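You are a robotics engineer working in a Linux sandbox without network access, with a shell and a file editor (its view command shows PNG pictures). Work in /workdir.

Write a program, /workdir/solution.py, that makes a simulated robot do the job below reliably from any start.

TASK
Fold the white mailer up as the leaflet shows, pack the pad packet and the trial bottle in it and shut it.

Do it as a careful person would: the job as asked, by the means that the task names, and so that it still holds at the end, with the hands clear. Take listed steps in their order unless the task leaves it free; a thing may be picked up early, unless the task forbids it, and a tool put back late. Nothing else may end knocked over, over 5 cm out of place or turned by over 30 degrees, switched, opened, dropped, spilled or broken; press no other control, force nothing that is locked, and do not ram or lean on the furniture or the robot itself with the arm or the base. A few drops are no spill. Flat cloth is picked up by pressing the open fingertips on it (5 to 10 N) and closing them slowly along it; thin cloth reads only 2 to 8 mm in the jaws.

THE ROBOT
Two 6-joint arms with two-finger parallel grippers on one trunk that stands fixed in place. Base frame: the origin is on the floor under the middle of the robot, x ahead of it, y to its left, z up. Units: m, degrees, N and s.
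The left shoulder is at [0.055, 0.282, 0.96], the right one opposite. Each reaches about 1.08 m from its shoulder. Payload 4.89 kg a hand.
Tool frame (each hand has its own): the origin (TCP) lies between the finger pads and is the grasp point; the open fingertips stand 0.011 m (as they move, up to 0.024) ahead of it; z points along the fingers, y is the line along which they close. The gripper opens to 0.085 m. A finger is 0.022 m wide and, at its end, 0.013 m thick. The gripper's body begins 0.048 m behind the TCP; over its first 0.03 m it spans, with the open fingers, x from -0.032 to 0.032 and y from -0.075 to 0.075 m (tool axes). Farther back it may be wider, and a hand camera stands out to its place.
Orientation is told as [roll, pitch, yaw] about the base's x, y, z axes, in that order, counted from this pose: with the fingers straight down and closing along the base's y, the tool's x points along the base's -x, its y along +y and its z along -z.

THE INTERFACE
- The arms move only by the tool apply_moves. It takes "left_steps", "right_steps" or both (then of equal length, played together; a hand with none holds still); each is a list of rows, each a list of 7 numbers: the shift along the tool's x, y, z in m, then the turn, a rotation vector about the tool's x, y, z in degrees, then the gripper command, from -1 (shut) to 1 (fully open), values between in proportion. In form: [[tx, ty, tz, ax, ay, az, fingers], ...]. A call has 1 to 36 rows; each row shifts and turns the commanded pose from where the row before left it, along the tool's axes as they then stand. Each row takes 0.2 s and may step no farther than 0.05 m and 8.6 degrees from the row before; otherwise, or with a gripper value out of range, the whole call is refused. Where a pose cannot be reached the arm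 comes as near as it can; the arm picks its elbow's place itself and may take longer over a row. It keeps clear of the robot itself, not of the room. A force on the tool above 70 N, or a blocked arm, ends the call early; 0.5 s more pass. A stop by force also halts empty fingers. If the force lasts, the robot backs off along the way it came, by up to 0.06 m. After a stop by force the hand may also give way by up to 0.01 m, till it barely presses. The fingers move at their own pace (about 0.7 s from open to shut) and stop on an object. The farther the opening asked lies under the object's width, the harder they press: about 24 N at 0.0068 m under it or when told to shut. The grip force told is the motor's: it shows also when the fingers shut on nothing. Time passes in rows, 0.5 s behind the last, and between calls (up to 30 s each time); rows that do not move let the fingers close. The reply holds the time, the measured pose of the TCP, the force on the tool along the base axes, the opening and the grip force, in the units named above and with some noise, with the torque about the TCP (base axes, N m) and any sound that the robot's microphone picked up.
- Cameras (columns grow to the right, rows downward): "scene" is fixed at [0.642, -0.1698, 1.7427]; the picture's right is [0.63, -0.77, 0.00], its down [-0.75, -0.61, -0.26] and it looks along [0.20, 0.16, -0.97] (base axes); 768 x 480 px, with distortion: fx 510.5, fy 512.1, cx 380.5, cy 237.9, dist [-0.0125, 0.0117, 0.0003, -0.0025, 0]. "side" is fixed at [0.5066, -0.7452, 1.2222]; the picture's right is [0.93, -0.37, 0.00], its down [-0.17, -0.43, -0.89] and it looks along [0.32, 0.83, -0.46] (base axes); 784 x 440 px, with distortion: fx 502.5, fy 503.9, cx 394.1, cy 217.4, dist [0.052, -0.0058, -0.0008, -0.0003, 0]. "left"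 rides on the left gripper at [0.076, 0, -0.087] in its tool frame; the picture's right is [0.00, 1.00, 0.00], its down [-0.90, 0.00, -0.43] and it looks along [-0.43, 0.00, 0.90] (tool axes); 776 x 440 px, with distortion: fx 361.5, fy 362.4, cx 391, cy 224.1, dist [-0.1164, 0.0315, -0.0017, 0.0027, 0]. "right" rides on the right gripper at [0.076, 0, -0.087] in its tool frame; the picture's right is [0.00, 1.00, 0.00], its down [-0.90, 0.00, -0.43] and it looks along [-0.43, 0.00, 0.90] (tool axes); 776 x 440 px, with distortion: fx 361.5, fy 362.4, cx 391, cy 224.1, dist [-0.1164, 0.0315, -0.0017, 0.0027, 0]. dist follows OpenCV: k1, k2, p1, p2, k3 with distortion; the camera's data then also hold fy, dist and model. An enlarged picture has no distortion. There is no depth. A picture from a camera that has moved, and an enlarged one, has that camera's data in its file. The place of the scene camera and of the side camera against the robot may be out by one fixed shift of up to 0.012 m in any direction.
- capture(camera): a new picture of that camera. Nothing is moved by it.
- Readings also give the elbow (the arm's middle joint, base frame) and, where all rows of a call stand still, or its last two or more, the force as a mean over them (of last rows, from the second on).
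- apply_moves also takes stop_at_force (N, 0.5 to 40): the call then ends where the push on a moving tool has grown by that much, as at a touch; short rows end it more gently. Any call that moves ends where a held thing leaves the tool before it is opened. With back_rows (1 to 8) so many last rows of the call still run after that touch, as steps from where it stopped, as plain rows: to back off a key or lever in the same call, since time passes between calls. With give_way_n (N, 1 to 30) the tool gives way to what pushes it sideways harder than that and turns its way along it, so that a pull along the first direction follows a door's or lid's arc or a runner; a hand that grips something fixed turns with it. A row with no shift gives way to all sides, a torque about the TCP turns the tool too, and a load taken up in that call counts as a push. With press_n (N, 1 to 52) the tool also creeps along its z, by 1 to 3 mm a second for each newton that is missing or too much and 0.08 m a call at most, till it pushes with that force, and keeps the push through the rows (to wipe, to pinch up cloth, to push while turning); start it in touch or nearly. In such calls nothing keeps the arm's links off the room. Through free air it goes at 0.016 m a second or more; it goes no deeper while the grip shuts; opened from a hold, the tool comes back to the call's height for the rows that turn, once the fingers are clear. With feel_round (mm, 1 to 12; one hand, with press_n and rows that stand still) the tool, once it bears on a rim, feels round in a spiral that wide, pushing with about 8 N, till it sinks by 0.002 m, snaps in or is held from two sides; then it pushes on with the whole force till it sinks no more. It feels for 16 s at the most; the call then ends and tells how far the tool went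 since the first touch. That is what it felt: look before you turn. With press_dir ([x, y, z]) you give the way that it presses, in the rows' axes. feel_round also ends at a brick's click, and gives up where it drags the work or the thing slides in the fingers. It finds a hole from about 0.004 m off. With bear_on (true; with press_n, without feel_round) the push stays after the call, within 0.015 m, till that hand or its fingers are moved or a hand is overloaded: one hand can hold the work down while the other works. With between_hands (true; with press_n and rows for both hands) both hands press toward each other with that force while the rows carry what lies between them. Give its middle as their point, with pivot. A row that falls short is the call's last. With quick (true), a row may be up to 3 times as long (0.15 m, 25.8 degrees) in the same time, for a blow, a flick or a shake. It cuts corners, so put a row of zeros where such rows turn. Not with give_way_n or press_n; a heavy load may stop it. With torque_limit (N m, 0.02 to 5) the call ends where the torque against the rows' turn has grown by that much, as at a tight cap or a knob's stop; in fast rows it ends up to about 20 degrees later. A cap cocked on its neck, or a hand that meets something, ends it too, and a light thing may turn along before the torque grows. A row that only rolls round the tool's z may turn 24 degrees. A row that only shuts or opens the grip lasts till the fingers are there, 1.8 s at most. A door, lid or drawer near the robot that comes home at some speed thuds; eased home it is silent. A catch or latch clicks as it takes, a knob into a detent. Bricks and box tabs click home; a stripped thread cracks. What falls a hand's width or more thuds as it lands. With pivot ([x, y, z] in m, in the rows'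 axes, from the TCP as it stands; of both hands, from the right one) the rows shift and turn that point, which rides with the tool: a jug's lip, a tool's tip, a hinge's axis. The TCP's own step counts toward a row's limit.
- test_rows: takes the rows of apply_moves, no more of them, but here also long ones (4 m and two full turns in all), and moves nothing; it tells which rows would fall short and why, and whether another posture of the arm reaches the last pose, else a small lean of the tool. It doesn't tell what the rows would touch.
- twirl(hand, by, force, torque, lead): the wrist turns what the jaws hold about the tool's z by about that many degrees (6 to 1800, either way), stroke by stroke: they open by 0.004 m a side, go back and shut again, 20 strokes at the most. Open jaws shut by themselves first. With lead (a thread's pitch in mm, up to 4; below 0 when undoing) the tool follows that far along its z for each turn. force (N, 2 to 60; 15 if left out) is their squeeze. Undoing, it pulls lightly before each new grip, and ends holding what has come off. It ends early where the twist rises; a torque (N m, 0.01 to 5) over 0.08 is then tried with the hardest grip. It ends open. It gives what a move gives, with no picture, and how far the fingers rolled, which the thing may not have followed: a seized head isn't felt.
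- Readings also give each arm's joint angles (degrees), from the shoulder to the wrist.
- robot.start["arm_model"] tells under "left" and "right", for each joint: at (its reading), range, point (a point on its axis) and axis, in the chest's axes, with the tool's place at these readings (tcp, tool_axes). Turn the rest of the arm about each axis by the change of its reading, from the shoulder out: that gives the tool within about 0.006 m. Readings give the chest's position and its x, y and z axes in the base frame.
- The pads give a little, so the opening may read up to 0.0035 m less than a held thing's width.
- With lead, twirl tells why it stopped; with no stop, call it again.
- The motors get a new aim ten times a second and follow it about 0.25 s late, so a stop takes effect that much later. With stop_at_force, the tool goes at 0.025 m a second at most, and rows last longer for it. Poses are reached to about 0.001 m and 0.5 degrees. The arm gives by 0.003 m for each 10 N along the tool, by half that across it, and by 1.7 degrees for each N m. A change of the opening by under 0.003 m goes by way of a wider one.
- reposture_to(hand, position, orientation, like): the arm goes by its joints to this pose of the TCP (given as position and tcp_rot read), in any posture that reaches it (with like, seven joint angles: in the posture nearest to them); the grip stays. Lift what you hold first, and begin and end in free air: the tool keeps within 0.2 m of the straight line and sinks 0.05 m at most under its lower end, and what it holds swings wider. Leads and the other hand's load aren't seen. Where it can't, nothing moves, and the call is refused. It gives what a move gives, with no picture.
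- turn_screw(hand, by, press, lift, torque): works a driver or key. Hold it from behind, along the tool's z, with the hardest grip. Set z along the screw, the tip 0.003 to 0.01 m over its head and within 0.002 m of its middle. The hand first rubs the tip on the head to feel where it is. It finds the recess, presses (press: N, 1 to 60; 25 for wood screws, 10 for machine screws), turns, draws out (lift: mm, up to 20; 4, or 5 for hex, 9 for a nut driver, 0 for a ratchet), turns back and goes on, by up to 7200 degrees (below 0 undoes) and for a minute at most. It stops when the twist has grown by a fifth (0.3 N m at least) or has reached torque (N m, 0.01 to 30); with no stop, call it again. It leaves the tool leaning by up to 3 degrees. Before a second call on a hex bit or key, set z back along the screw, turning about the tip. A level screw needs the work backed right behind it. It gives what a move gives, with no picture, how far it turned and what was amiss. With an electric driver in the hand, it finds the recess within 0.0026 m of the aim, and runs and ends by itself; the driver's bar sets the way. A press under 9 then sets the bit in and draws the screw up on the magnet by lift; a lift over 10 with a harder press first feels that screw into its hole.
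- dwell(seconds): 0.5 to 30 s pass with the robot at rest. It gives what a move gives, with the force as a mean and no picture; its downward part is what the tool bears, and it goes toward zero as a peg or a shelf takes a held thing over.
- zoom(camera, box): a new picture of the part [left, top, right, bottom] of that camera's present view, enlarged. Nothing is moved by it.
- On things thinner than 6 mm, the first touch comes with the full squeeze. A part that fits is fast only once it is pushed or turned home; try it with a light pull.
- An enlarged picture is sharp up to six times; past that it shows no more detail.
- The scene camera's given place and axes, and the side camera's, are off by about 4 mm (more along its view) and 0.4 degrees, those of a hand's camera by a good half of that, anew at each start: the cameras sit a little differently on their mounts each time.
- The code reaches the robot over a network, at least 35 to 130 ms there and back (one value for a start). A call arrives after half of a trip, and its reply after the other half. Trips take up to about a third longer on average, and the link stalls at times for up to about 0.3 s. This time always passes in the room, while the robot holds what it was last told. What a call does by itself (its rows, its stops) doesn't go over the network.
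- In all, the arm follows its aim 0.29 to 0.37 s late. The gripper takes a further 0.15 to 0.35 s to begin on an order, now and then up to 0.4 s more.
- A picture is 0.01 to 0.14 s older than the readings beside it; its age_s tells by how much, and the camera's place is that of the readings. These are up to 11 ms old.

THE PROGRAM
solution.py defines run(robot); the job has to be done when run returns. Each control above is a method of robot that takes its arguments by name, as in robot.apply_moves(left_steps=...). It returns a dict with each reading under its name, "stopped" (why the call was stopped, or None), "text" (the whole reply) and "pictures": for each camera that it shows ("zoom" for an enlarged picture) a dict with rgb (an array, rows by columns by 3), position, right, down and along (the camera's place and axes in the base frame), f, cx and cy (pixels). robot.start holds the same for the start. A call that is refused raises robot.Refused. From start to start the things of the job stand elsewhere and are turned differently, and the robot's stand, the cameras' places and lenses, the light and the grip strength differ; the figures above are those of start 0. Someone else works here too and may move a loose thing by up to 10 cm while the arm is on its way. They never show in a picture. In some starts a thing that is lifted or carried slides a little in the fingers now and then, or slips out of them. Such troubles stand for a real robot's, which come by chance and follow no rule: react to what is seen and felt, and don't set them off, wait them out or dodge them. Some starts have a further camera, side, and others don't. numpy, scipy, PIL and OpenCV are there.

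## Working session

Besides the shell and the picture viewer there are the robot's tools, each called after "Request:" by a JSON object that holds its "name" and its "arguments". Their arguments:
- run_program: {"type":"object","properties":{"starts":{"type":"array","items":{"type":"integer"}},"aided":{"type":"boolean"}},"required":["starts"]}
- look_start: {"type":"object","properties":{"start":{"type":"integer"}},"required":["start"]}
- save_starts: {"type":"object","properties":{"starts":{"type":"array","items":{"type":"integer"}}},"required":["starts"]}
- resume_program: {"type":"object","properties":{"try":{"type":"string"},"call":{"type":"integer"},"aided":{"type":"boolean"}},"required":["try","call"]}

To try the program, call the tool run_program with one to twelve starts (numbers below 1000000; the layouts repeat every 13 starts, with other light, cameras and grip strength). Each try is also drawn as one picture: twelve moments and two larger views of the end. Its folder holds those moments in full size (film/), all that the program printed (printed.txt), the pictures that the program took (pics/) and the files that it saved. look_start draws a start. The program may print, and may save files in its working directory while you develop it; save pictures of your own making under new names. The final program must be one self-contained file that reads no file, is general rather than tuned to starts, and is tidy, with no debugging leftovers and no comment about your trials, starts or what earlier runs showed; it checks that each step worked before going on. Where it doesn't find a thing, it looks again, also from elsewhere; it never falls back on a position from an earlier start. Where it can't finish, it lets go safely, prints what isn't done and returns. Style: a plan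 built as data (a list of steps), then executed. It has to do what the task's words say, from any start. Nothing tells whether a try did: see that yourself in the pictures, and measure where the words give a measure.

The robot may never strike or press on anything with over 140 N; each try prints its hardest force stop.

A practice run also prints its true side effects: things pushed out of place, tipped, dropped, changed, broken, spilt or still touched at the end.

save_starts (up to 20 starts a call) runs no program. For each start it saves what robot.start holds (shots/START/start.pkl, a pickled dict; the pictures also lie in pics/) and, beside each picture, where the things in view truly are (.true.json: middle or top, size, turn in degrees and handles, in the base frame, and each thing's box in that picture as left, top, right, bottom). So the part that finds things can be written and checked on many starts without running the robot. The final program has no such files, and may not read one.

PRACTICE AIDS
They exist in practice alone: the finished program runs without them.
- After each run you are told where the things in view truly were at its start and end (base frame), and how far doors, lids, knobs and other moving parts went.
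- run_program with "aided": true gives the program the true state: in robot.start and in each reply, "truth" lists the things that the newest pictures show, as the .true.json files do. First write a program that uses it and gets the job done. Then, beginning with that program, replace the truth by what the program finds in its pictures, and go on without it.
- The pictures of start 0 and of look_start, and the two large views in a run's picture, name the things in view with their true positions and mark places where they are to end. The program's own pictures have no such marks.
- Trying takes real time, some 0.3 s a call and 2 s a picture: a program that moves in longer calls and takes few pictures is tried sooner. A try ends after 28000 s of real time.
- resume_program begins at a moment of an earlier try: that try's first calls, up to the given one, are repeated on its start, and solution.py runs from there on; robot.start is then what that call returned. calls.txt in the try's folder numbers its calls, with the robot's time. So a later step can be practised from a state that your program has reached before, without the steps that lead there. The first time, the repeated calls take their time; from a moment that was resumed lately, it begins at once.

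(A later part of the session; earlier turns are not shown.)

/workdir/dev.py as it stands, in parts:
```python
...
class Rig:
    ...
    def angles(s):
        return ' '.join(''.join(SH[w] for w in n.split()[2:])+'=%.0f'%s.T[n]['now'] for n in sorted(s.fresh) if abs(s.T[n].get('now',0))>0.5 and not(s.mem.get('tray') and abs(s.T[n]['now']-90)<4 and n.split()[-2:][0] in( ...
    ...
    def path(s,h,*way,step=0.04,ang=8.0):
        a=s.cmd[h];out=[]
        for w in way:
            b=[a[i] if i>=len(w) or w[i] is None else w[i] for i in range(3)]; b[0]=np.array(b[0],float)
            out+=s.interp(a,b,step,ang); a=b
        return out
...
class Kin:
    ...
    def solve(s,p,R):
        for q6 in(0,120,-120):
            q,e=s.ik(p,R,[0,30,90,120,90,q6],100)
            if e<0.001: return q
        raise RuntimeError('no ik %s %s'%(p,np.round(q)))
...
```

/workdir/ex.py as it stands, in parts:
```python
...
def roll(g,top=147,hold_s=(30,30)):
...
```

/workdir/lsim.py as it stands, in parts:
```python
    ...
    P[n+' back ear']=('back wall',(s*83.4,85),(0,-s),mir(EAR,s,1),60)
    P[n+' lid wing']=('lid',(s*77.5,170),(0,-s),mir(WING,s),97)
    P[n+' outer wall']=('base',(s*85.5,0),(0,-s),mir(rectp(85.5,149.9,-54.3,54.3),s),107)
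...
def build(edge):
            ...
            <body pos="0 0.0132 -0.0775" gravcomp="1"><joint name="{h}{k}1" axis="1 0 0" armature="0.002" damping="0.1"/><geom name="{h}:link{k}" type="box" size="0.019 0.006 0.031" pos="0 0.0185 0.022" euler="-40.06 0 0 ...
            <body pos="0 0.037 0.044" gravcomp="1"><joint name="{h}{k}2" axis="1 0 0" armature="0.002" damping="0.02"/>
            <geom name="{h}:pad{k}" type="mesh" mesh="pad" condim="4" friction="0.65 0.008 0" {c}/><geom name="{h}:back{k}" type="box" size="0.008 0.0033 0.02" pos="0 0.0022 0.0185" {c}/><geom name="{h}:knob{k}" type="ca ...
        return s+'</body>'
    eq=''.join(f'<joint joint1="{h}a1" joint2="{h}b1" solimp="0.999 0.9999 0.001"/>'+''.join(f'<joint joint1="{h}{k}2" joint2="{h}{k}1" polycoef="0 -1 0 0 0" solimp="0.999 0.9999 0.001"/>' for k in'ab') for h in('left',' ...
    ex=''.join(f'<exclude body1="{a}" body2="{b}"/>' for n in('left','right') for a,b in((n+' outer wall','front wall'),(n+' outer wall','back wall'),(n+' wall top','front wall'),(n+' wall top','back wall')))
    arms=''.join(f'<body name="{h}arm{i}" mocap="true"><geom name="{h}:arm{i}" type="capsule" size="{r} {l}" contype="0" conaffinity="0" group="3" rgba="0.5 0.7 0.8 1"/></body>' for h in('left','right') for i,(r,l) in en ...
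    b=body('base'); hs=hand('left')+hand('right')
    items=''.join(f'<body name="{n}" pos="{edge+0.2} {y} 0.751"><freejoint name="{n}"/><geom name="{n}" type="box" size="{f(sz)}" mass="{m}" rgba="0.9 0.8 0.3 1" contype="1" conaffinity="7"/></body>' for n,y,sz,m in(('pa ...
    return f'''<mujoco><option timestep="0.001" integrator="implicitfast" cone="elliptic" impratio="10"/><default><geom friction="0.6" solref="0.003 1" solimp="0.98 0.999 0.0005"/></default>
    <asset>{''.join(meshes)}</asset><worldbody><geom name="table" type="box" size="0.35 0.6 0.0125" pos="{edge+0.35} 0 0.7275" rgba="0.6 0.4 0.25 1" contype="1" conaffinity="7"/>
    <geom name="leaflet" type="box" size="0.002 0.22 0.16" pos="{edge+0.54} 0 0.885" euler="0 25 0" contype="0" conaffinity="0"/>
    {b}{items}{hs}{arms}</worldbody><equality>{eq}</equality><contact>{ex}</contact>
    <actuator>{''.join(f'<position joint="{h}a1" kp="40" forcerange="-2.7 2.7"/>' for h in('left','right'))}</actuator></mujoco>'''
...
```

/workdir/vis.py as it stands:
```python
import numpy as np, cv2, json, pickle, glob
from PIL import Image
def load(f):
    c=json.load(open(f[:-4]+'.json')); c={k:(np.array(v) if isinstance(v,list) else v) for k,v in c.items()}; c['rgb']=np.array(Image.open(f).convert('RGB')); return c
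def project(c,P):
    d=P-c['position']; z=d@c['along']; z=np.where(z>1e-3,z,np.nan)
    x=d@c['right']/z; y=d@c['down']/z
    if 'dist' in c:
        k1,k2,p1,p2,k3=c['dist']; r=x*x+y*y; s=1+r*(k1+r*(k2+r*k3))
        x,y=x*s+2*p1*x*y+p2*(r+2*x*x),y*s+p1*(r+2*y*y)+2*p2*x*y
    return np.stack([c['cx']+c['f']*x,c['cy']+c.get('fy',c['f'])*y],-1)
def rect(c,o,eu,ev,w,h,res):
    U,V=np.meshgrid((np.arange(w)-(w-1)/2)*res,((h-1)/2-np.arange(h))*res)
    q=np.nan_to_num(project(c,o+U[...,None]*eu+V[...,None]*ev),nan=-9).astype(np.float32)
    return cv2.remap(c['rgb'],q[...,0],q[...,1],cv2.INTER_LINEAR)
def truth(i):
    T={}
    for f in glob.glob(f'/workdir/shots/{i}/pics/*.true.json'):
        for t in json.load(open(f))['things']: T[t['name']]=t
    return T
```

```bash
mkdir -p /workdir/src && cd /workdir && cat > src/a_base.py <<'E'
"""Fold a mailer from its flat blank, pack two things in it and shut it.

Lengths are in mm and angles in degrees. Moves at the mailer are given in its own
frame: u to its right, v from the front wall toward the lid, z up from the table.
"""
import re
from collections import namedtuple

import cv2
import numpy as np
from scipy.optimize import least_squares
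from scipy.spatial.transform import Rotation

SIDE = {"left": -1, "right": 1}
OTHER = {"left": "right", "right": "left"}
UP = np.array([0.0, 0.0, 1.0])


class Trouble(Exception):
    """A step did not come out as it should."""


# ---------------------------------------------------------------- geometry

def vec(*values):
    return np.array(values, float)


def cos(angle):
    return np.cos(np.radians(angle))


def sin(angle):
    return np.sin(np.radians(angle))


def unit(vector):
    return np.asarray(vector, float) / np.linalg.norm(vector)


def turn(axis, angle):
    return Rotation.from_rotvec(unit(axis) * np.radians(angle)).as_matrix()


def wrap(angle):
    return (angle + 180) % 360 - 180


def span(first, last, step):
    """Evenly spaced values from first to last, at most step apart."""
    return np.linspace(first, last, int(np.ceil(abs(last - first) / step)) + 1)


def fingertip_lead(width):
    """How far the fingertips stand ahead of the TCP; the fingers swing on links."""
    return np.sqrt(57.5 ** 2 - (width / 2 - 5.7) ** 2) - 33


class Pose(namedtuple("Pose", "point axes width")):
    """A hand's TCP, its tool axes (columns) and its opening."""

    def moved(self, shift):
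        return self._replace(point=self.point + shift)

    def raised(self, height):
        return self.moved(UP * height)

    def backed(self, distance):
        return self.moved(-self.axes[:, 2] * distance)

    def opened(self, width):
        return self._replace(width=width)


class Frame:
    """A frame that lies level, placed in the base frame."""

    def __init__(self, x, y, z, yaw):
        self.origin, self.axes = vec(x, y, z), turn(UP, yaw)

    def point(self, local):
        return self.origin + np.asarray(local, float) @ self.axes.T

    def local(self, point):
        return (point - self.origin) @ self.axes

    def way(self, *local):
        return self.axes @ vec(*local)

    def pose(self, tip, along=(0, 0, -1), camera=(0, -1, 0), width=0, offset=(0, 0, 0)):
        """The pose with the fingertips' middle (plus offset, in tool axes) at tip."""
        z = unit(along)
        y = unit(np.cross(z, camera))
        axes = self.axes @ np.column_stack([np.cross(y, z), y, z])
        return Pose(self.point(tip) - axes @ (UP * fingertip_lead(width) + offset), axes, width)


# ---------------------------------------------------------------- the mailer

CARD = 1.5
HALF_WIDTH, HALF_DEPTH, WALL_HEIGHT, LID_DEPTH = 85.5, 53.5, 63.9, 104.8
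FRONT_HALF, LID_HALF, EAR_TIP, PANEL_HALF = 83.4, 77.5, 132.6, 54.3
BALANCE_POINT = vec(0, 56, 0)

Panel = namedtuple("Panel", "parent hinge axis outline")


def oblong(u0, u1, v0, v1):
    return [(u0, v0), (u1, v0), (u1, v1), (u0, v1)]


def arc(u, v, radius, first, last):
    return [(u + radius * cos(a), v + radius * sin(a)) for a in span(first, last, 22.5)]


def blank_panels():
    """The panels of the flat blank, each after the one it hangs on."""
    ear = [(83.4, 55), (129, 55), (132.6, 59), (132.6, 100), (108, 113.7), (83.4, 115.5)]
    wing = [(77.5, 120), (88, 121.5), (98, 126), (108, 133), (121, 147), (133.3, 163),
            (133.3, 197.5), (77.5, 217)]
    front = [(83.4, -117.2), (83.4, -53.5), (-83.4, -53.5), (-83.4, -117.2)] + arc(0, -117.2, 10.5, 180, 0)
    flap = [(-73.3, 222.2), (73.3, 222.2)] + arc(51.3, 258.5, 22, 0, 90) + arc(-51.3, 258.5, 22, 90, 180)
    panels = {
        "base": Panel(None, None, None, oblong(-85.5, 85.5, -53.5, 53.5)),
        "front wall": Panel("base", (0, -53.5, 0), (-1, 0, 0), front),
        "back wall": Panel("base", (0, 53.5, 0), (1, 0, 0), oblong(-83.4, 83.4, 53.5, 117.4)),
        "lid": Panel("back wall", (0, 117.4, 0), (1, 0, 0), oblong(-77.5, 77.5, 117.4, 222.2)),
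        "flap": Panel("lid", (0, 222.2, 0), (1, 0, 0), flap),
    }
    for side, s in SIDE.items():
        for name, parent, outline in (
                ("front ear", "front wall", [(u, -v) for u, v in ear]),
                ("back ear", "back wall", ear),
                ("wing", "lid", wing),
                ("outer wall", "base", oblong(85.5, 149.9, -54.3, 54.3)),
                ("wall top", f"{side} outer wall", oblong(149.9, 154.8, -52, 52)),
                ("inner wall", f"{side} wall top",
                 [(154.8, -51.5), (216.7, -48.2), (216.7, 48.2), (154.8, 51.5)])):
            panels[f"{side} {name}"] = Panel(
                parent, (s * outline[0][0], 0, 0), (0, -s, 0), [(s * u, v) for u, v in outline])
    return panels


def rim_of(outline, spacing=4):
    """Points along an outline, and the outward normal at each."""
    corners = np.array([(u, v, 0.0) for u, v in outline])
    if cv2.contourArea(corners[:, :2].astype(np.float32), True) < 0:
        corners = corners[::-1]
    points, normals = [], []
    for a, b in zip(corners, np.roll(corners, -1, 0)):
        count = int(np.ceil(np.linalg.norm(b - a) / spacing))
        points += [a + (b - a) * (i + 0.5) / count for i in range(count)]
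        normals += [unit(np.cross(b - a, UP))] * count
    return np.array(points), np.array(normals)


PANELS = blank_panels()
RIMS = {name: rim_of(panel.outline) for name, panel in PANELS.items()}


def frame_of(state):
    return Frame(state["x"], state["y"], state["z"], state["yaw"])


def place_panels(state):
    """Each panel's (rotation, shift) for a state: the mailer's place and its hinge angles."""
    frame = frame_of(state)
    placed = {"base": (frame.axes, frame.point(UP * CARD / 2))}
    for name, panel in PANELS.items():
        if panel.parent:
            axes, shift = placed[panel.parent]
            if state.get(name):
                fold = turn(panel.axis, state[name])
                axes, shift = axes @ fold, shift + axes @ (panel.hinge - fold @ panel.hinge)
            placed[name] = axes, shift
    return placed


E
cat > src/b_vision.py <<'E'
# ---------------------------------------------------------------- seeing

TABLE_GUESS = 740
MAP_CORNER, MAP_CELL, MAP_SHAPE = vec(300, -760), 2, (520, 760)


class Picture:
    """A camera picture, with maps of what looks like the table and what like paper."""

    def __init__(self, camera, data):
        self.camera, self.data = camera, data
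        self.place = np.array(data["position"]) * 1000
        self.axes = np.array([data["right"], data["down"], data["along"]], float)
        rgb = cv2.GaussianBlur(np.asarray(data["rgb"], np.float32), (0, 0), 0.7)
        self.light = np.log(rgb[..., 2] + 10)
        warmth = np.log(rgb[..., 0] + 10) - self.light
        lit = rgb[..., 0] > 70
        self.brown = (lit * np.clip((warmth - np.percentile(warmth[lit], 92) + 0.42) / 0.3, 0, 1)).astype(np.float32)
        table_light = np.median(self.light[self.brown > 0.9])
        self.paper = ((1 - self.brown) * np.clip((self.light - table_light) / 0.45, 0, 1)).astype(np.float32)
        self.lit = lit.astype(np.float32)

    def project(self, points, state):
        """Pixels of base-frame points; the state holds each camera's mounting error."""
        error = vec(*(state.get((self.camera, i), 0) for i in range(6)))
        local = (points - self.place) @ self.axes.T - error[:3]
        local = local - np.cross(np.radians(error[3:]), local)
        depth = np.maximum(local[..., 2], 1)
        x, y = np.clip(local[..., 0] / depth, -2, 2), np.clip(local[..., 1] / depth, -2, 2)
        k1, k2, p1, p2, k3 = self.data.get("dist", np.zeros(5))
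        r = x * x + y * y
        bend = 1 + r * (k1 + r * (k2 + r * k3))
        x, y = (x * bend + 2 * p1 * x * y + p2 * (r + 2 * x * x),
                y * bend + p1 * (r + 2 * y * y) + 2 * p2 * x * y)
        return np.stack([self.data["cx"] + self.data["f"] * x,
                         self.data["cy"] + self.data.get("fy", self.data["f"]) * y], -1)

    def scale(self, points):
        """Pixels per mm at these points."""
        return self.data["f"] / np.linalg.norm(points - self.place, axis=-1)

    def shows(self, pixels, margin=4):
        return ((pixels > margin) & (pixels < vec(*self.light.shape[::-1]) - 1 - margin)).all(-1)

    @staticmethod
    def sample(layer, pixels):
        grid = pixels.reshape(len(pixels), -1, 2).astype(np.float32)
        return cv2.remap(layer, grid, None, cv2.INTER_LINEAR).reshape(pixels.shape[:-1])

    def from_above(self, layer, height, state):
        """A layer laid out on a level map at that height; rows run along x, columns along y."""
        cells = MAP_CORNER + np.moveaxis(np.indices(MAP_SHAPE), 0, -1) * MAP_CELL
        return self.sample(layer, self.project(np.dstack([cells, np.full(MAP_SHAPE, height)]), state))

    def find_steps(self, layer, pixels, normals, reach):
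        """Along each normal, where the layer drops most steeply, and by how much."""
        offsets = np.arange(-np.ceil(reach) - 2, np.ceil(reach) + 2.1, 0.5)
        profile = self.sample(layer, pixels[:, None] + normals[:, None] * offsets[:, None])
        drop = profile[:, :-4] - profile[:, 4:]
        best = drop[:, 1:-1].argmax(1) + 1
        before, peak, after = (drop[np.arange(len(best)), best + i] for i in (-1, 0, 1))
        finer = np.clip((after - before) / np.maximum(4 * peak - 2 * before - 2 * after, 1e-6), -0.5, 0.5)
        return pixels + normals * (offsets[best + 2] + finer / 2)[:, None], peak


def rim_points(picture, placed):
    """The rims of all panels, on the faces that the camera sees, and their outward normals."""
    points, normals = [], []
    for name, (axes, shift) in placed.items():
        face = axes[:, 2] * np.sign((picture.place - shift) @ axes[:, 2]) * CARD / 2
        points.append(RIMS[name][0] @ axes.T + shift + face)
        normals.append(RIMS[name][1] @ axes.T)
    return np.concatenate(points), np.concatenate(normals)


RIM_OWNER = np.concatenate([[name] * len(RIMS[name][0]) for name in PANELS])


def match_outline(picture, state, reach):
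    """Pair the mailer's expected silhouette with paper edges within reach (mm).

    Gives the rim points' indices, the edges' pixels and normals, and which of them were found.
    """
    points, outward = rim_points(picture, place_panels(state))
    pixels = picture.project(points, state)
    along = picture.project(points + np.cross(outward, picture.place - points) * 1e-3, state) - pixels
    tangent = np.concatenate([np.gradient(pixels[RIM_OWNER == name], axis=0) for name in PANELS])
    normals = tangent[:, ::-1] * (1, -1) / (np.linalg.norm(tangent, axis=1)[:, None] + 1e-9)
    normals *= np.sign(((picture.project(points + outward, state) - pixels) * normals).sum(1))[:, None]
    cover = np.zeros(picture.light.shape, np.float32)
    for name in PANELS:
        cv2.fillPoly(cover, [np.round(pixels[RIM_OWNER == name] * 8).astype(np.int32)], 1, shift=3)
    index = np.flatnonzero(picture.shows(pixels, 8)
                           & (picture.sample(cover, pixels + 3 * normals) < 0.01)
                           & (picture.sample(cover, pixels + 6 * normals) < 0.01)
                           & (picture.sample(cover, pixels - 3 * normals) > 0.99))
    if not len(index):
        return index, np.zeros((0, 2)), np.zeros((0, 2)), np.zeros(0, bool)
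    normals = normals[index]
    edges, drop = picture.find_steps(
        picture.light, pixels[index], normals, max(2, reach * np.median(picture.scale(points[index]))))
    found = ((drop > 0.1) & picture.shows(edges) & (picture.sample(picture.paper, edges - 3 * normals) > 0.4)
             & (picture.sample(picture.lit, edges + 4 * normals) > 0.9))
    return index, edges, normals, found


def fit_mailer(pictures, state, spread, reaches=(10, 5, 2.5, 1.5)):
    """Fit the state's entries named in spread (their expected errors) to the pictures.

    Gives the new state and the share of the expected silhouette that the pictures bear out.
    """
    prior, sigma = vec(*(state.get(key, 0) for key in spread)), vec(*spread.values())
    values = prior

    def misses(values):
        trial = {**state, **dict(zip(spread, values))}
        placed = place_panels(trial)
        return np.concatenate([
            ((picture.project(rim_points(picture, placed)[0][index], trial) - edges) * normals).sum(1)[found]
            for picture, (index, edges, normals, found) in zip(pictures, matches)])

    for reach in reaches:
        matches = [match_outline(picture, state, reach) for picture in pictures]
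        soft = 0.3 + reach / 5
        for _ in range(3):
            miss = misses(values)
            slope = np.column_stack([misses(values + step) - miss for step in np.diag(sigma) * 0.01]) * 100
            weighted = slope.T / (1 + (miss / soft) ** 2)
            values = values - sigma * np.linalg.solve(
                weighted @ slope + np.eye(len(sigma)), weighted @ miss + (values - prior) / sigma)
        state = {**state, **dict(zip(spread, values))}
    expected = sum(len(match[0]) for match in matches)
    return state, (abs(misses(values)) < 1.5).sum() / max(expected, 60)


def search_blank(pictures, state):
    """The place where the flat blank's shape fits the paper in the pictures best."""
    evidence = sum(p.from_above(p.paper - p.brown, state["z"], state) for p in pictures)
    evidence = np.clip(evidence, -1, 1)[::2, ::2]
    cell, radius = 2 * MAP_CELL, 68
    evidence = np.pad(evidence, 20)
    best = (-np.inf,)
    for yaw in range(-180, 180, 3):
        shape = np.zeros((2 * radius + 1,) * 2, np.float32)
        for panel in PANELS.values():
            corners = (np.array(panel.outline) - BALANCE_POINT[:2]) @ turn(UP, yaw)[:2, :2].T
            cv2.fillPoly(shape, [np.round(corners[:, ::-1] / cell + radius).astype(np.int32)], 1)
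        ring = cv2.dilate(shape, np.ones((11, 11))) - shape
        score = cv2.matchTemplate(evidence, shape / shape.sum() - ring / ring.sum(), cv2.TM_CCORR)
        best = max(best, (score.max(), yaw, np.unravel_index(score.argmax(), score.shape)))
    _, yaw, spot = best
    x, y = MAP_CORNER + (vec(*spot) + radius - 20) * cell - (turn(UP, yaw) @ BALANCE_POINT)[:2]
    return {**state, "x": x, "y": y, "yaw": yaw}


E
sed -i '/along = picture.project(points + np.cross/d' src/b_vision.py
cat src/a_base.py src/b_vision.py > work.py
cat > tmp/t1.py <<'E'
import sys,time; sys.path.insert(0,'/workdir')
from work import *
import vis,pickle
for i in range(int(sys.argv[1]),int(sys.argv[2])):
    T=vis.truth(i); m=T['white mailer']; st=pickle.load(open(f'shots/{i}/start.pkl','rb')); t=time.time()
    P=[Picture(c,st['pictures'][c]) for c in('scene','left','right')]
    s=search_blank(P,{'z':740}); t1=time.time()
    e=lambda s:np.round([s['x']-m['centre'][0]*1000,s['y']-m['centre'][1]*1000,wrap(s['yaw']-m['yaw'])],1)
    sp={'x':20,'y':20,'yaw':5,'z':5}
    for c,(a,b) in(('scene',(8,.4)),('left',(2,.25)),('right',(2,.25))): sp.update({(c,k):a if k<3 else b for k in range(6)})
    f,q=fit_mailer(P,s,sp,(16,8,4,2))
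    print(i,e(s),e(f),'z %.1f q %.2f'%(f['z'],q),'t %.1f %.1f'%(t1-t,time.time()-t1),[round(fit_mailer([p],f,{'x':1e-3},(2,))[1],2) for p in P])
E
python3 tmp/t1.py 0 33
```

```text
0 [ 0.   5.5 -2. ] [-2.8 -2.6 -0.4] z 743.6 q 0.86 t 1.2 1.0 [np.float64(1.0), np.float64(0.84), np.float64(0.72)]
1 [0.5 2.2 1. ] [-3.1 -1.  -0.2] z 740.3 q 0.87 t 0.9 0.6 [np.float64(1.0), np.float64(0.74), np.float64(0.87)]
2 [3.5 1.8 0. ] [-0.8  0.2 -0.1] z 741.4 q 0.89 t 0.8 0.8 [np.float64(0.93), np.float64(0.9), np.float64(0.81)]
3 [ 2.7 -1.1  0. ] [-1.1 -1.3 -0.4] z 743.5 q 0.91 t 1.1 1.0 [np.float64(1.0), np.float64(0.88), np.float64(0.82)]
4 [ 3.1  4.9 -1. ] [-3.1 -0.   0.4] z 742.5 q 0.87 t 1.0 0.8 [np.float64(1.0), np.float64(0.52), np.float64(0.89)]
5 [3.5 8.4 0. ] [ 0.5  1.  -0.4] z 740.0 q 0.91 t 0.9 0.7 [np.float64(1.0), np.float64(0.85), np.float64(0.87)]
6 [ 1.8 -1.8  1. ] [-1.   0.1  0.4] z 744.0 q 0.91 t 0.8 0.8 [np.float64(0.98), np.float64(0.87), np.float64(0.87)]
7 [ 3.9 -4.5  0. ] [-1.3 -1.6  0.3] z 744.5 q 0.92 t 0.8 0.6 [np.float64(1.0), np.float64(0.9), np.float64(0.87)]
8 [ 0.5  1.8 -1. ] [-2.9  1.7 -0.3] z 744.1 q 0.90 t 0.9 0.9 [np.float64(0.93), np.float64(0.9), np.float64(0.87)]
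9 [ 0.1 -1.6  0. ] [-1.6 -1.9 -0.1] z 742.0 q 0.88 t 1.1 0.6 [np.float64(1.0), np.float64(0.84), np.float64(0.79)]
10 [13.3  2.2  1. ] [-3.2 -0.6  0.3] z 743.5 q 0.86 t 0.8 0.6 [np.float64(1.0), np.float64(0.61), np.float64(0.87)]
11 [-2.9 -0.4 -1. ] [-0.5 -1.1  0.1] z 738.5 q 0.93 t 0.8 0.6 [np.float64(1.0), np.float64(0.92), np.float64(0.88)]
12 [ 4.1  0.1 -1. ] [-1.6 -1.3 -0.5] z 741.4 q 0.90 t 0.8 0.6 [np.float64(1.0), np.float64(0.83), np.float64(0.86)]
13 [ 0.   1.5 -2. ] [ 0.4  0.1 -0.2] z 742.0 q 0.92 t 0.8 0.6 [np.float64(1.0), np.float64(0.92), np.float64(0.84)]
14 [4.5 2.2 1. ] [-3.9 -1.6 -0.2] z 743.4 q 0.87 t 0.8 0.6 [np.float64(1.0), np.float64(0.8), np.float64(0.61)]
15 [7.5 1.8 0. ] [-1.   0.1 -0.2] z 741.5 q 0.90 t 0.8 0.6 [np.float64(0.99), np.float64(0.92), np.float64(0.79)]
16 [ 2.7 -1.1  0. ] [-0.9  1.2 -0.1] z 739.6 q 0.85 t 0.8 0.6 [np.float64(1.0), np.float64(0.9), np.float64(0.62)]
17 [-0.9 -3.1 -1. ] [-2.7 -0.7  0.3] z 742.3 q 0.88 t 0.8 0.6 [np.float64(1.0), np.float64(0.89), np.float64(0.73)]
18 [-0.5  0.4  0. ] [-0.9  0.  -0.3] z 739.5 q 0.91 t 1.0 0.8 [np.float64(1.0), np.float64(0.85), np.float64(0.85)]
19 [ 1.8 -5.8  1. ] [0.4 0.2 0.2] z 740.5 q 0.90 t 0.8 0.6 [np.float64(0.98), np.float64(0.88), np.float64(0.83)]
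20 [-0.1 -0.5  0. ] [-0.7 -0.1  0.4] z 740.0 q 0.89 t 0.9 0.6 [np.float64(0.99), np.float64(0.92), np.float64(0.69)]
21 [ 0.5 -3.2 -1. ] [-1.5  0.5 -0.5] z 740.9 q 0.87 t 1.0 0.6 [np.float64(1.0), np.float64(0.9), np.float64(0.7)]
22 [ 0.1 -1.6  0. ] [ 0.1 -0.8 -0.1] z 740.8 q 0.92 t 0.9 0.6 [np.float64(1.0), np.float64(0.9), np.float64(0.87)]
23 [ 5.3 -2.8  1. ] [-0.7 -1.2  0.2] z 739.6 q 0.88 t 1.0 1.0 [np.float64(1.0), np.float64(0.77), np.float64(0.86)]
24 [ 1.1 -0.4 -1. ] [-2.1 -1.2  0.2] z 743.1 q 0.86 t 1.0 1.0 [np.float64(1.0), np.float64(0.85), np.float64(0.72)]
25 [ 4.1  4.1 -1. ] [-4.4  2.3 -0.3] z 744.8 q 0.87 t 0.8 0.7 [np.float64(1.0), np.float64(0.74), np.float64(0.87)]
26 [ 0.  -2.5 -2. ] [-0.8 -0.6 -0.4] z 742.8 q 0.95 t 0.8 0.6 [np.float64(1.0), np.float64(0.91), np.float64(0.91)]
27 [ 0.5 -1.8  1. ] [-3.9 -2.5 -0.1] z 741.9 q 0.89 t 0.7 0.6 [np.float64(1.0), np.float64(0.75), np.float64(0.91)]
28 [7.5 5.8 0. ] [-1.3 -0.4 -0.1] z 742.9 q 0.90 t 1.2 1.0 [np.float64(1.0), np.float64(0.87), np.float64(0.82)]
29 [-1.3 -1.1  0. ] [-1.6 -0.5 -0.3] z 741.6 q 0.84 t 1.2 1.0 [np.float64(1.0), np.float64(0.69), np.float64(0.8)]
30 [ 3.1  0.9 -1. ] [-3.1  0.6  0.1] z 744.0 q 0.92 t 1.2 0.9 [np.float64(1.0), np.float64(0.85), np.float64(0.9)]
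31 [11.5  4.4  0. ] [-1.6  0.2 -0.2] z 744.8 q 0.88 t 0.9 0.7 [np.float64(1.0), np.float64(0.76), np.float64(0.87)]
32 [ 1.8 -1.8  1. ] [-2.9 -0.6  0.3] z 744.3 q 0.91 t 0.7 0.6 [np.float64(0.98), np.float64(0.89), np.float64(0.86)]
```

```bash
cd /workdir && python3 - <<'E'
s=open('src/b_vision.py').read()
s=s.replace("""        self.light = np.log(rgb[..., 2] + 10)
        warmth = np.log(rgb[..., 0] + 10) - self.light
""","""        warmth = np.log((rgb[..., 0] + 10) / (rgb[..., 2] + 10))
""").replace("""        table_light = np.median(self.light[self.brown > 0.9])
        self.paper = ((1 - self.brown) * np.clip((self.light - table_light) / 0.45, 0, 1)).astype(np.float32)
""","""        self.light = rgb[..., 2] / np.median(rgb[..., 2][self.brown > 0.9])
        self.paper = (1 - self.brown) * np.clip((self.light - 1) / 0.6, 0, 1)
""").replace("drop > 0.1)","drop > 0.15)")
open('src/b_vision.py','w').write(s)
E
cat src/a_base.py src/b_vision.py > work.py
cat > tmp/t2.py <<'E'
import sys,time; sys.path.insert(0,'/workdir')
from work import *
import vis,pickle,collections
E=[];res=collections.defaultdict(list)
for i in range(33):
    T=vis.truth(i); m=T['white mailer']; st=pickle.load(open(f'shots/{i}/start.pkl','rb'))
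    P=[Picture(c,st['pictures'][c]) for c in('scene','left','right')]
    s=dict(x=m['centre'][0]*1000,y=m['centre'][1]*1000,yaw=m['yaw'],z=740)
    sp={'x':20,'y':20,'yaw':5,'z':5}
    for c,(a,b) in(('scene',(8,.4)),('left',(2,.25)),('right',(2,.25))): sp.update({(c,k):a if k<3 else b for k in range(6)})
    f,q=fit_mailer(P,s,sp,(16,8,4,2)); E.append([f[k]-s[k] for k in('x','y','z','yaw')])
    for p in P[1:]:
        idx,ed,n,ok=match_outline(p,f,3); pts,out=rim_points(p,place_panels(f))
        a=p.project(pts[idx],f); k=((p.project(pts[idx]+out[idx],f)-a)*n).sum(1); d=((ed-a)*n).sum(1)/k
        for j,x,o,kk in zip(idx,d,ok,k):
            if o and kk>0.6: res[j].append(x)
print(np.mean(E,0),np.std(E,0))
L=np.concatenate([RIMS[n][0] for n in PANELS]); N=np.concatenate([RIMS[n][1] for n in PANELS])
last=None
for j in sorted(res):
    if len(res[j])<5 or 'left' in RIM_OWNER[j]: continue
    key=(RIM_OWNER[j],tuple(np.round(N[j][:2],2)))
    if key!=last: print('\n',key[0],np.array(key[1]),np.round(L[j][:2]),end=': '); last=key
    print('%.1f'%np.median(res[j]),end=' ')
E
python3 tmp/t2.py
```

```text
[-0.95168651 -0.4461549   1.32967971 -0.0655843 ] [1.17882126 1.02078619 1.69671192 0.26826494]

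 front wall [-1.  0.] [ -83. -115.]: 1.3 
 front wall [ 0. -1.] [ -81. -117.]: -0.1 0.0 0.0 0.1 0.0 0.0 -0.0 -0.0 -0.0 -0.0 -0.0 -0.1 -0.1 -0.0 -0.0 -0.0 -0.0 -0.0 -0.2 
 front wall [ 0.98 -0.2 ] [ -10. -116.]: -0.6 -0.1 
 front wall [ 0.83 -0.56] [  -9. -112.]: -0.2 -0.2 
 front wall [ 0.56 -0.83] [  -7. -109.]: -0.2 -0.4 
 front wall [ 0.2  -0.98] [  -3. -107.]: -0.2 -0.3 
 front wall [-0.2  -0.98] [   1. -107.]: -0.3 -0.2 
 front wall [-0.56 -0.83] [   5. -108.]: -0.3 -0.3 
 front wall [-0.83 -0.56] [   8. -111.]: -0.2 -0.3 
 front wall [-0.98 -0.2 ] [  10. -114.]: -0.2 -0.7 
 front wall [ 0. -1.] [  12. -117.]: -0.2 -0.0 -0.0 -0.0 -0.0 -0.0 -0.0 -0.0 -0.0 -0.0 -0.0 -0.0 0.0 -0.0 -0.0 0.0 0.0 0.0 -0.0 
 back wall [1. 0.] [ 83. 115.]: 1.4 
 back wall [-1.  0.] [-83. 115.]: 1.2 
 lid [1. 0.] [ 78. 220.]: 0.4 
 lid [0. 1.] [ 76. 222.]: 0.4 0.2 
 lid [-1.  0.] [-78. 220.]: 0.6 1.6 0.7 
 flap [1. 0.] [ 73. 228.]: 0.1 0.0 0.0 0.2 0.1 0.1 0.1 0.0 0.0 
 flap [0.98 0.2 ] [ 73. 260.]: 0.0 0.1 -0.0 
 flap [0.83 0.56] [ 71. 268.]: -0.1 0.0 -0.1 
 flap [0.56 0.83] [ 66. 275.]: -0.1 -0.0 -0.1 
 flap [0.2  0.98] [ 58. 279.]: -0.1 -0.0 -0.1 
 flap [0. 1.] [ 49. 280.]: -0.1 -0.1 -0.1 -0.1 -0.0 -0.1 -0.1 -0.1 -0.1 -0.1 -0.1 -0.2 -0.1 -0.1 -0.1 -0.1 -0.1 -0.1 -0.1 -0.1 -0.1 -0.2 -0.1 -0.1 -0.2 -0.2 
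 flap [-0.2   0.98] [-53. 280.]: -0.1 -0.1 -0.1 
 flap [-0.56  0.83] [-61. 278.]: -0.1 -0.0 -0.1 
 flap [-0.83  0.56] [-68. 273.]: -0.1 -0.0 -0.2 
 flap [-0.98  0.2 ] [-72. 266.]: -0.1 0.0 -0.0 
 flap [-1.  0.] [-73. 257.]: 0.0 0.0 0.0 0.0 0.0 0.0 0.0 0.1 0.1 0.0 
 right front ear [ 0.07 -1.  ] [  85. -115.]: 0.5 0.4 0.4 0.4 0.3 0.4 0.3 
 right front ear [ 0.49 -0.87] [ 110. -113.]: 0.1 0.1 0.0 -0.1 -0.1 -0.1 -0.1 -0.3 
 right front ear [1. 0.] [133. -98.]: -0.2 -0.1 -0.1 -0.1 -0.1 -0.1 -0.1 -0.1 -0.1 -0.1 -0.2 
 right back ear [ 0.74 -0.67] [132.  58.]: -0.8 
 right back ear [1. 0.] [133.  61.]: -0.4 -0.1 -0.0 -0.1 -0.0 -0.0 -0.1 -0.1 -0.1 -0.1 -0.3 
 right back ear [0.49 0.87] [131. 101.]: -0.4 -0.1 -0.1 -0.0 0.0 0.1 0.1 0.2 
 right back ear [0.07 1.  ] [106. 114.]: 0.4 0.4 0.4 0.3 0.4 
 right wing [ 0.41 -0.91] [ 93. 124.]: 0.4 0.3 
 right wing [ 0.57 -0.82] [ 99. 127.]: 0.2 0.3 0.4 0.1 
 right wing [ 0.73 -0.68] [109. 134.]: 0.0 0.4 0.5 0.4 0.3 
 right wing [ 0.79 -0.61] [122. 148.]: 0.2 0.3 0.2 -0.0 -0.2 -0.5 
 right wing [1. 0.] [133. 165.]: -0.3 -0.1 -0.1 -0.1 -0.1 -0.2 -0.1 -0.1 -0.3 
 right wing [0.33 0.94] [131. 198.]: -0.2 0.0 0.1 0.1 0.1 0.1 0.2 0.2 0.2 0.4 0.3 0.4 0.5 0.5 0.4 
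 right outer wall [ 0. -1.] [133. -54.]: 0.2 0.2 0.2 0.2 -0.1 
 right outer wall [1. 0.] [150. -52.]: 0.4 0.0 
 right outer wall [0. 1.] [148.  54.]: -0.3 0.2 0.1 0.1 0.0 
 right wall top [ 0. -1.] [151. -52.]: -0.6 -0.9 
 right wall top [0. 1.] [154.  52.]: -1.0 
 right inner wall [ 0.05 -1.  ] [157. -51.]: -0.2 -0.2 -0.1 -0.2 -0.1 -0.1 -0.1 -0.1 -0.1 -0.1 -0.1 -0.0 -0.0 0.0 0.1 -0.2 
 right inner wall [1. 0.] [217. -46.]: -0.3 -0.2 0.4 1.0 1.0 0.9 1.0 0.8 -0.1 -0.1 -0.2 -0.1 -0.1 -0.1 -0.1 -0.1 -0.1 0.8 0.9 1.0 1.0 0.9 0.3 -0.1 -0.4 
 right inner wall [0.05 1.  ] [215.  48.]: -0.1 -0.0 -0.0 -0.1 -0.0 -0.0 -0.1 -0.1 -0.1 -0.1 -0.1 -0.2 -0.3 -0.2 -0.3 -0.4 
```

```bash
cd /workdir && python3 - <<'E'
import sys; sys.path.insert(0,'/workdir')
from work import *
import vis,collections
D=collections.defaultdict(list)
for i in range(33):
    T=vis.truth(i); m=T['white mailer']
    for n,t in T.items():
        if n.startswith('white mailer '): D[n].append(np.linalg.norm(np.subtract(t['centre'],m['centre'])[:2])*1000)
print(T['white mailer lid'])
for n,d in D.items():
    k=n[13:].replace('lid wing','wing').replace('tuck ','')
    o=np.array(PANELS[k].outline) if k in PANELS else np.zeros((2,2)); c=(o.min(0)+o.max(0))/2
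    print(n,'%.2f +- %.2f'%(np.mean(d),np.std(d)/np.sqrt(len(d))),'model %.2f'%np.linalg.norm(c),T.get(n,{}).get('size'),np.ptp(o,axis=0))
E
```

```text
Traceback (most recent call last):
  File "<stdin>", line 8, in <module>
KeyError: 'centre'
```

```bash
cd /workdir && python3 - <<'E'
import sys; sys.path.insert(0,'/workdir')
from work import *
import vis,collections
D=collections.defaultdict(list)
for i in range(33):
    T=vis.truth(i); m=T['white mailer']
    for n,t in T.items():
        if n.startswith('white mailer ') and 'centre' in t: D[n].append(np.linalg.norm(np.subtract(t['centre'],m['centre'])[:2])*1000)
print(T['white mailer lid'],T['white mailer inside'],T['trial bottle'])
for n,d in D.items():
    k=n[13:].replace('lid wing','wing').replace('tuck ','')
    o=np.array(PANELS[k].outline) if k in PANELS else np.zeros((2,2)); c=(o.min(0)+o.max(0))/2
    print(n,'%.2f +- %.2f'%(np.mean(d),np.std(d)/np.sqrt(len(d))),'model %.2f'%np.linalg.norm(c),T.get(n,{}).get('size'),np.ptp(o,axis=0))
E
```

```text
Traceback (most recent call last):
  File "<stdin>", line 9, in <module>
KeyError: 'white mailer lid'
```

```bash
cd /workdir && python3 - <<'E'
import sys; sys.path.insert(0,'/workdir')
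from work import *
import vis,collections
D=collections.defaultdict(list); S={}
for i in range(33):
    T=vis.truth(i); m=T['white mailer']; S.update(T)
    for n,t in T.items():
        if n.startswith('white mailer ') and 'centre' in t: D[n].append(np.linalg.norm(np.subtract(t['centre'],m['centre'])[:2])*1000)
print(S['white mailer lid'],S['white mailer inside'],S['trial bottle'],sep='\n')
for n,d in D.items():
    k=n[13:].replace('lid wing','wing').replace('tuck ','')
    o=np.array(PANELS[k].outline) if k in PANELS else np.zeros((2,2)); c=(o.min(0)+o.max(0))/2
    print(n,'%.2f +- %.2f'%(np.mean(d),np.std(d)/np.sqrt(len(d))),'model %.2f'%np.linalg.norm(c),S.get(n,{}).get('size'),np.ptp(o,axis=0))
E
```

```text
{'name': 'white mailer lid', 'centre': [0.689, 0.037, 0.741], 'moves': 'turns', 'axis': [0.75, 0.66, 0.0], 'pivot': [0.724, -0.002, 0.741], 'now': -0.0, 'shut_open': [90.0, 0.0], 'box': [139, 139, 283, 279]}
{'name': 'white mailer inside', 'top': [0.791, 0.08, 0.742], 'size': [0.132, 0.081], 'yaw': -67.0}
{'name': 'trial bottle', 'centre': [0.794, -0.194, 0.75], 'size': [0.095, 0.046, 0.02], 'yaw': -30.0, 'tilt': 0, 'foot_top_z': [0.74, 0.76], 'box': [-5, 225, 27, 293]}
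white mailer left inner wall 185.97 +- 0.06 model 185.75 None [ 61.9 103. ]
white mailer left wall top 152.34 +- 0.06 model 152.35 None [  4.9 104. ]
white mailer right front ear 135.98 +- 0.07 model 137.59 None [49.2 60.5]
white mailer left outer wall 117.91 +- 0.07 model 117.70 None [ 64.4 108.6]
white mailer left back ear 135.91 +- 0.08 model 137.59 None [49.2 60.5]
white mailer front wall 85.17 +- 0.06 model 85.35 None [166.8  63.7]
white mailer left lid wing 198.60 +- 0.09 model 198.75 None [55.8 97. ]
white mailer left front ear 135.95 +- 0.09 model 137.59 None [49.2 60.5]
white mailer right outer wall 118.18 +- 0.09 model 117.70 None [ 64.4 108.6]
white mailer right wall top 152.42 +- 0.07 model 152.35 None [  4.9 104. ]
white mailer right inner wall 186.24 +- 0.09 model 185.75 None [ 61.9 103. ]
white mailer back wall 85.68 +- 0.11 model 85.45 None [166.8  63.9]
white mailer right back ear 135.84 +- 0.11 model 137.59 None [49.2 60.5]
white mailer right lid wing 198.83 +- 0.11 model 198.75 None [55.8 97. ]
white mailer tuck flap 251.12 +- 0.10 model 251.35 None [146.6  58.3]
white mailer lid 169.97 +- 0.09 model 169.80 None [155.  104.8]
```

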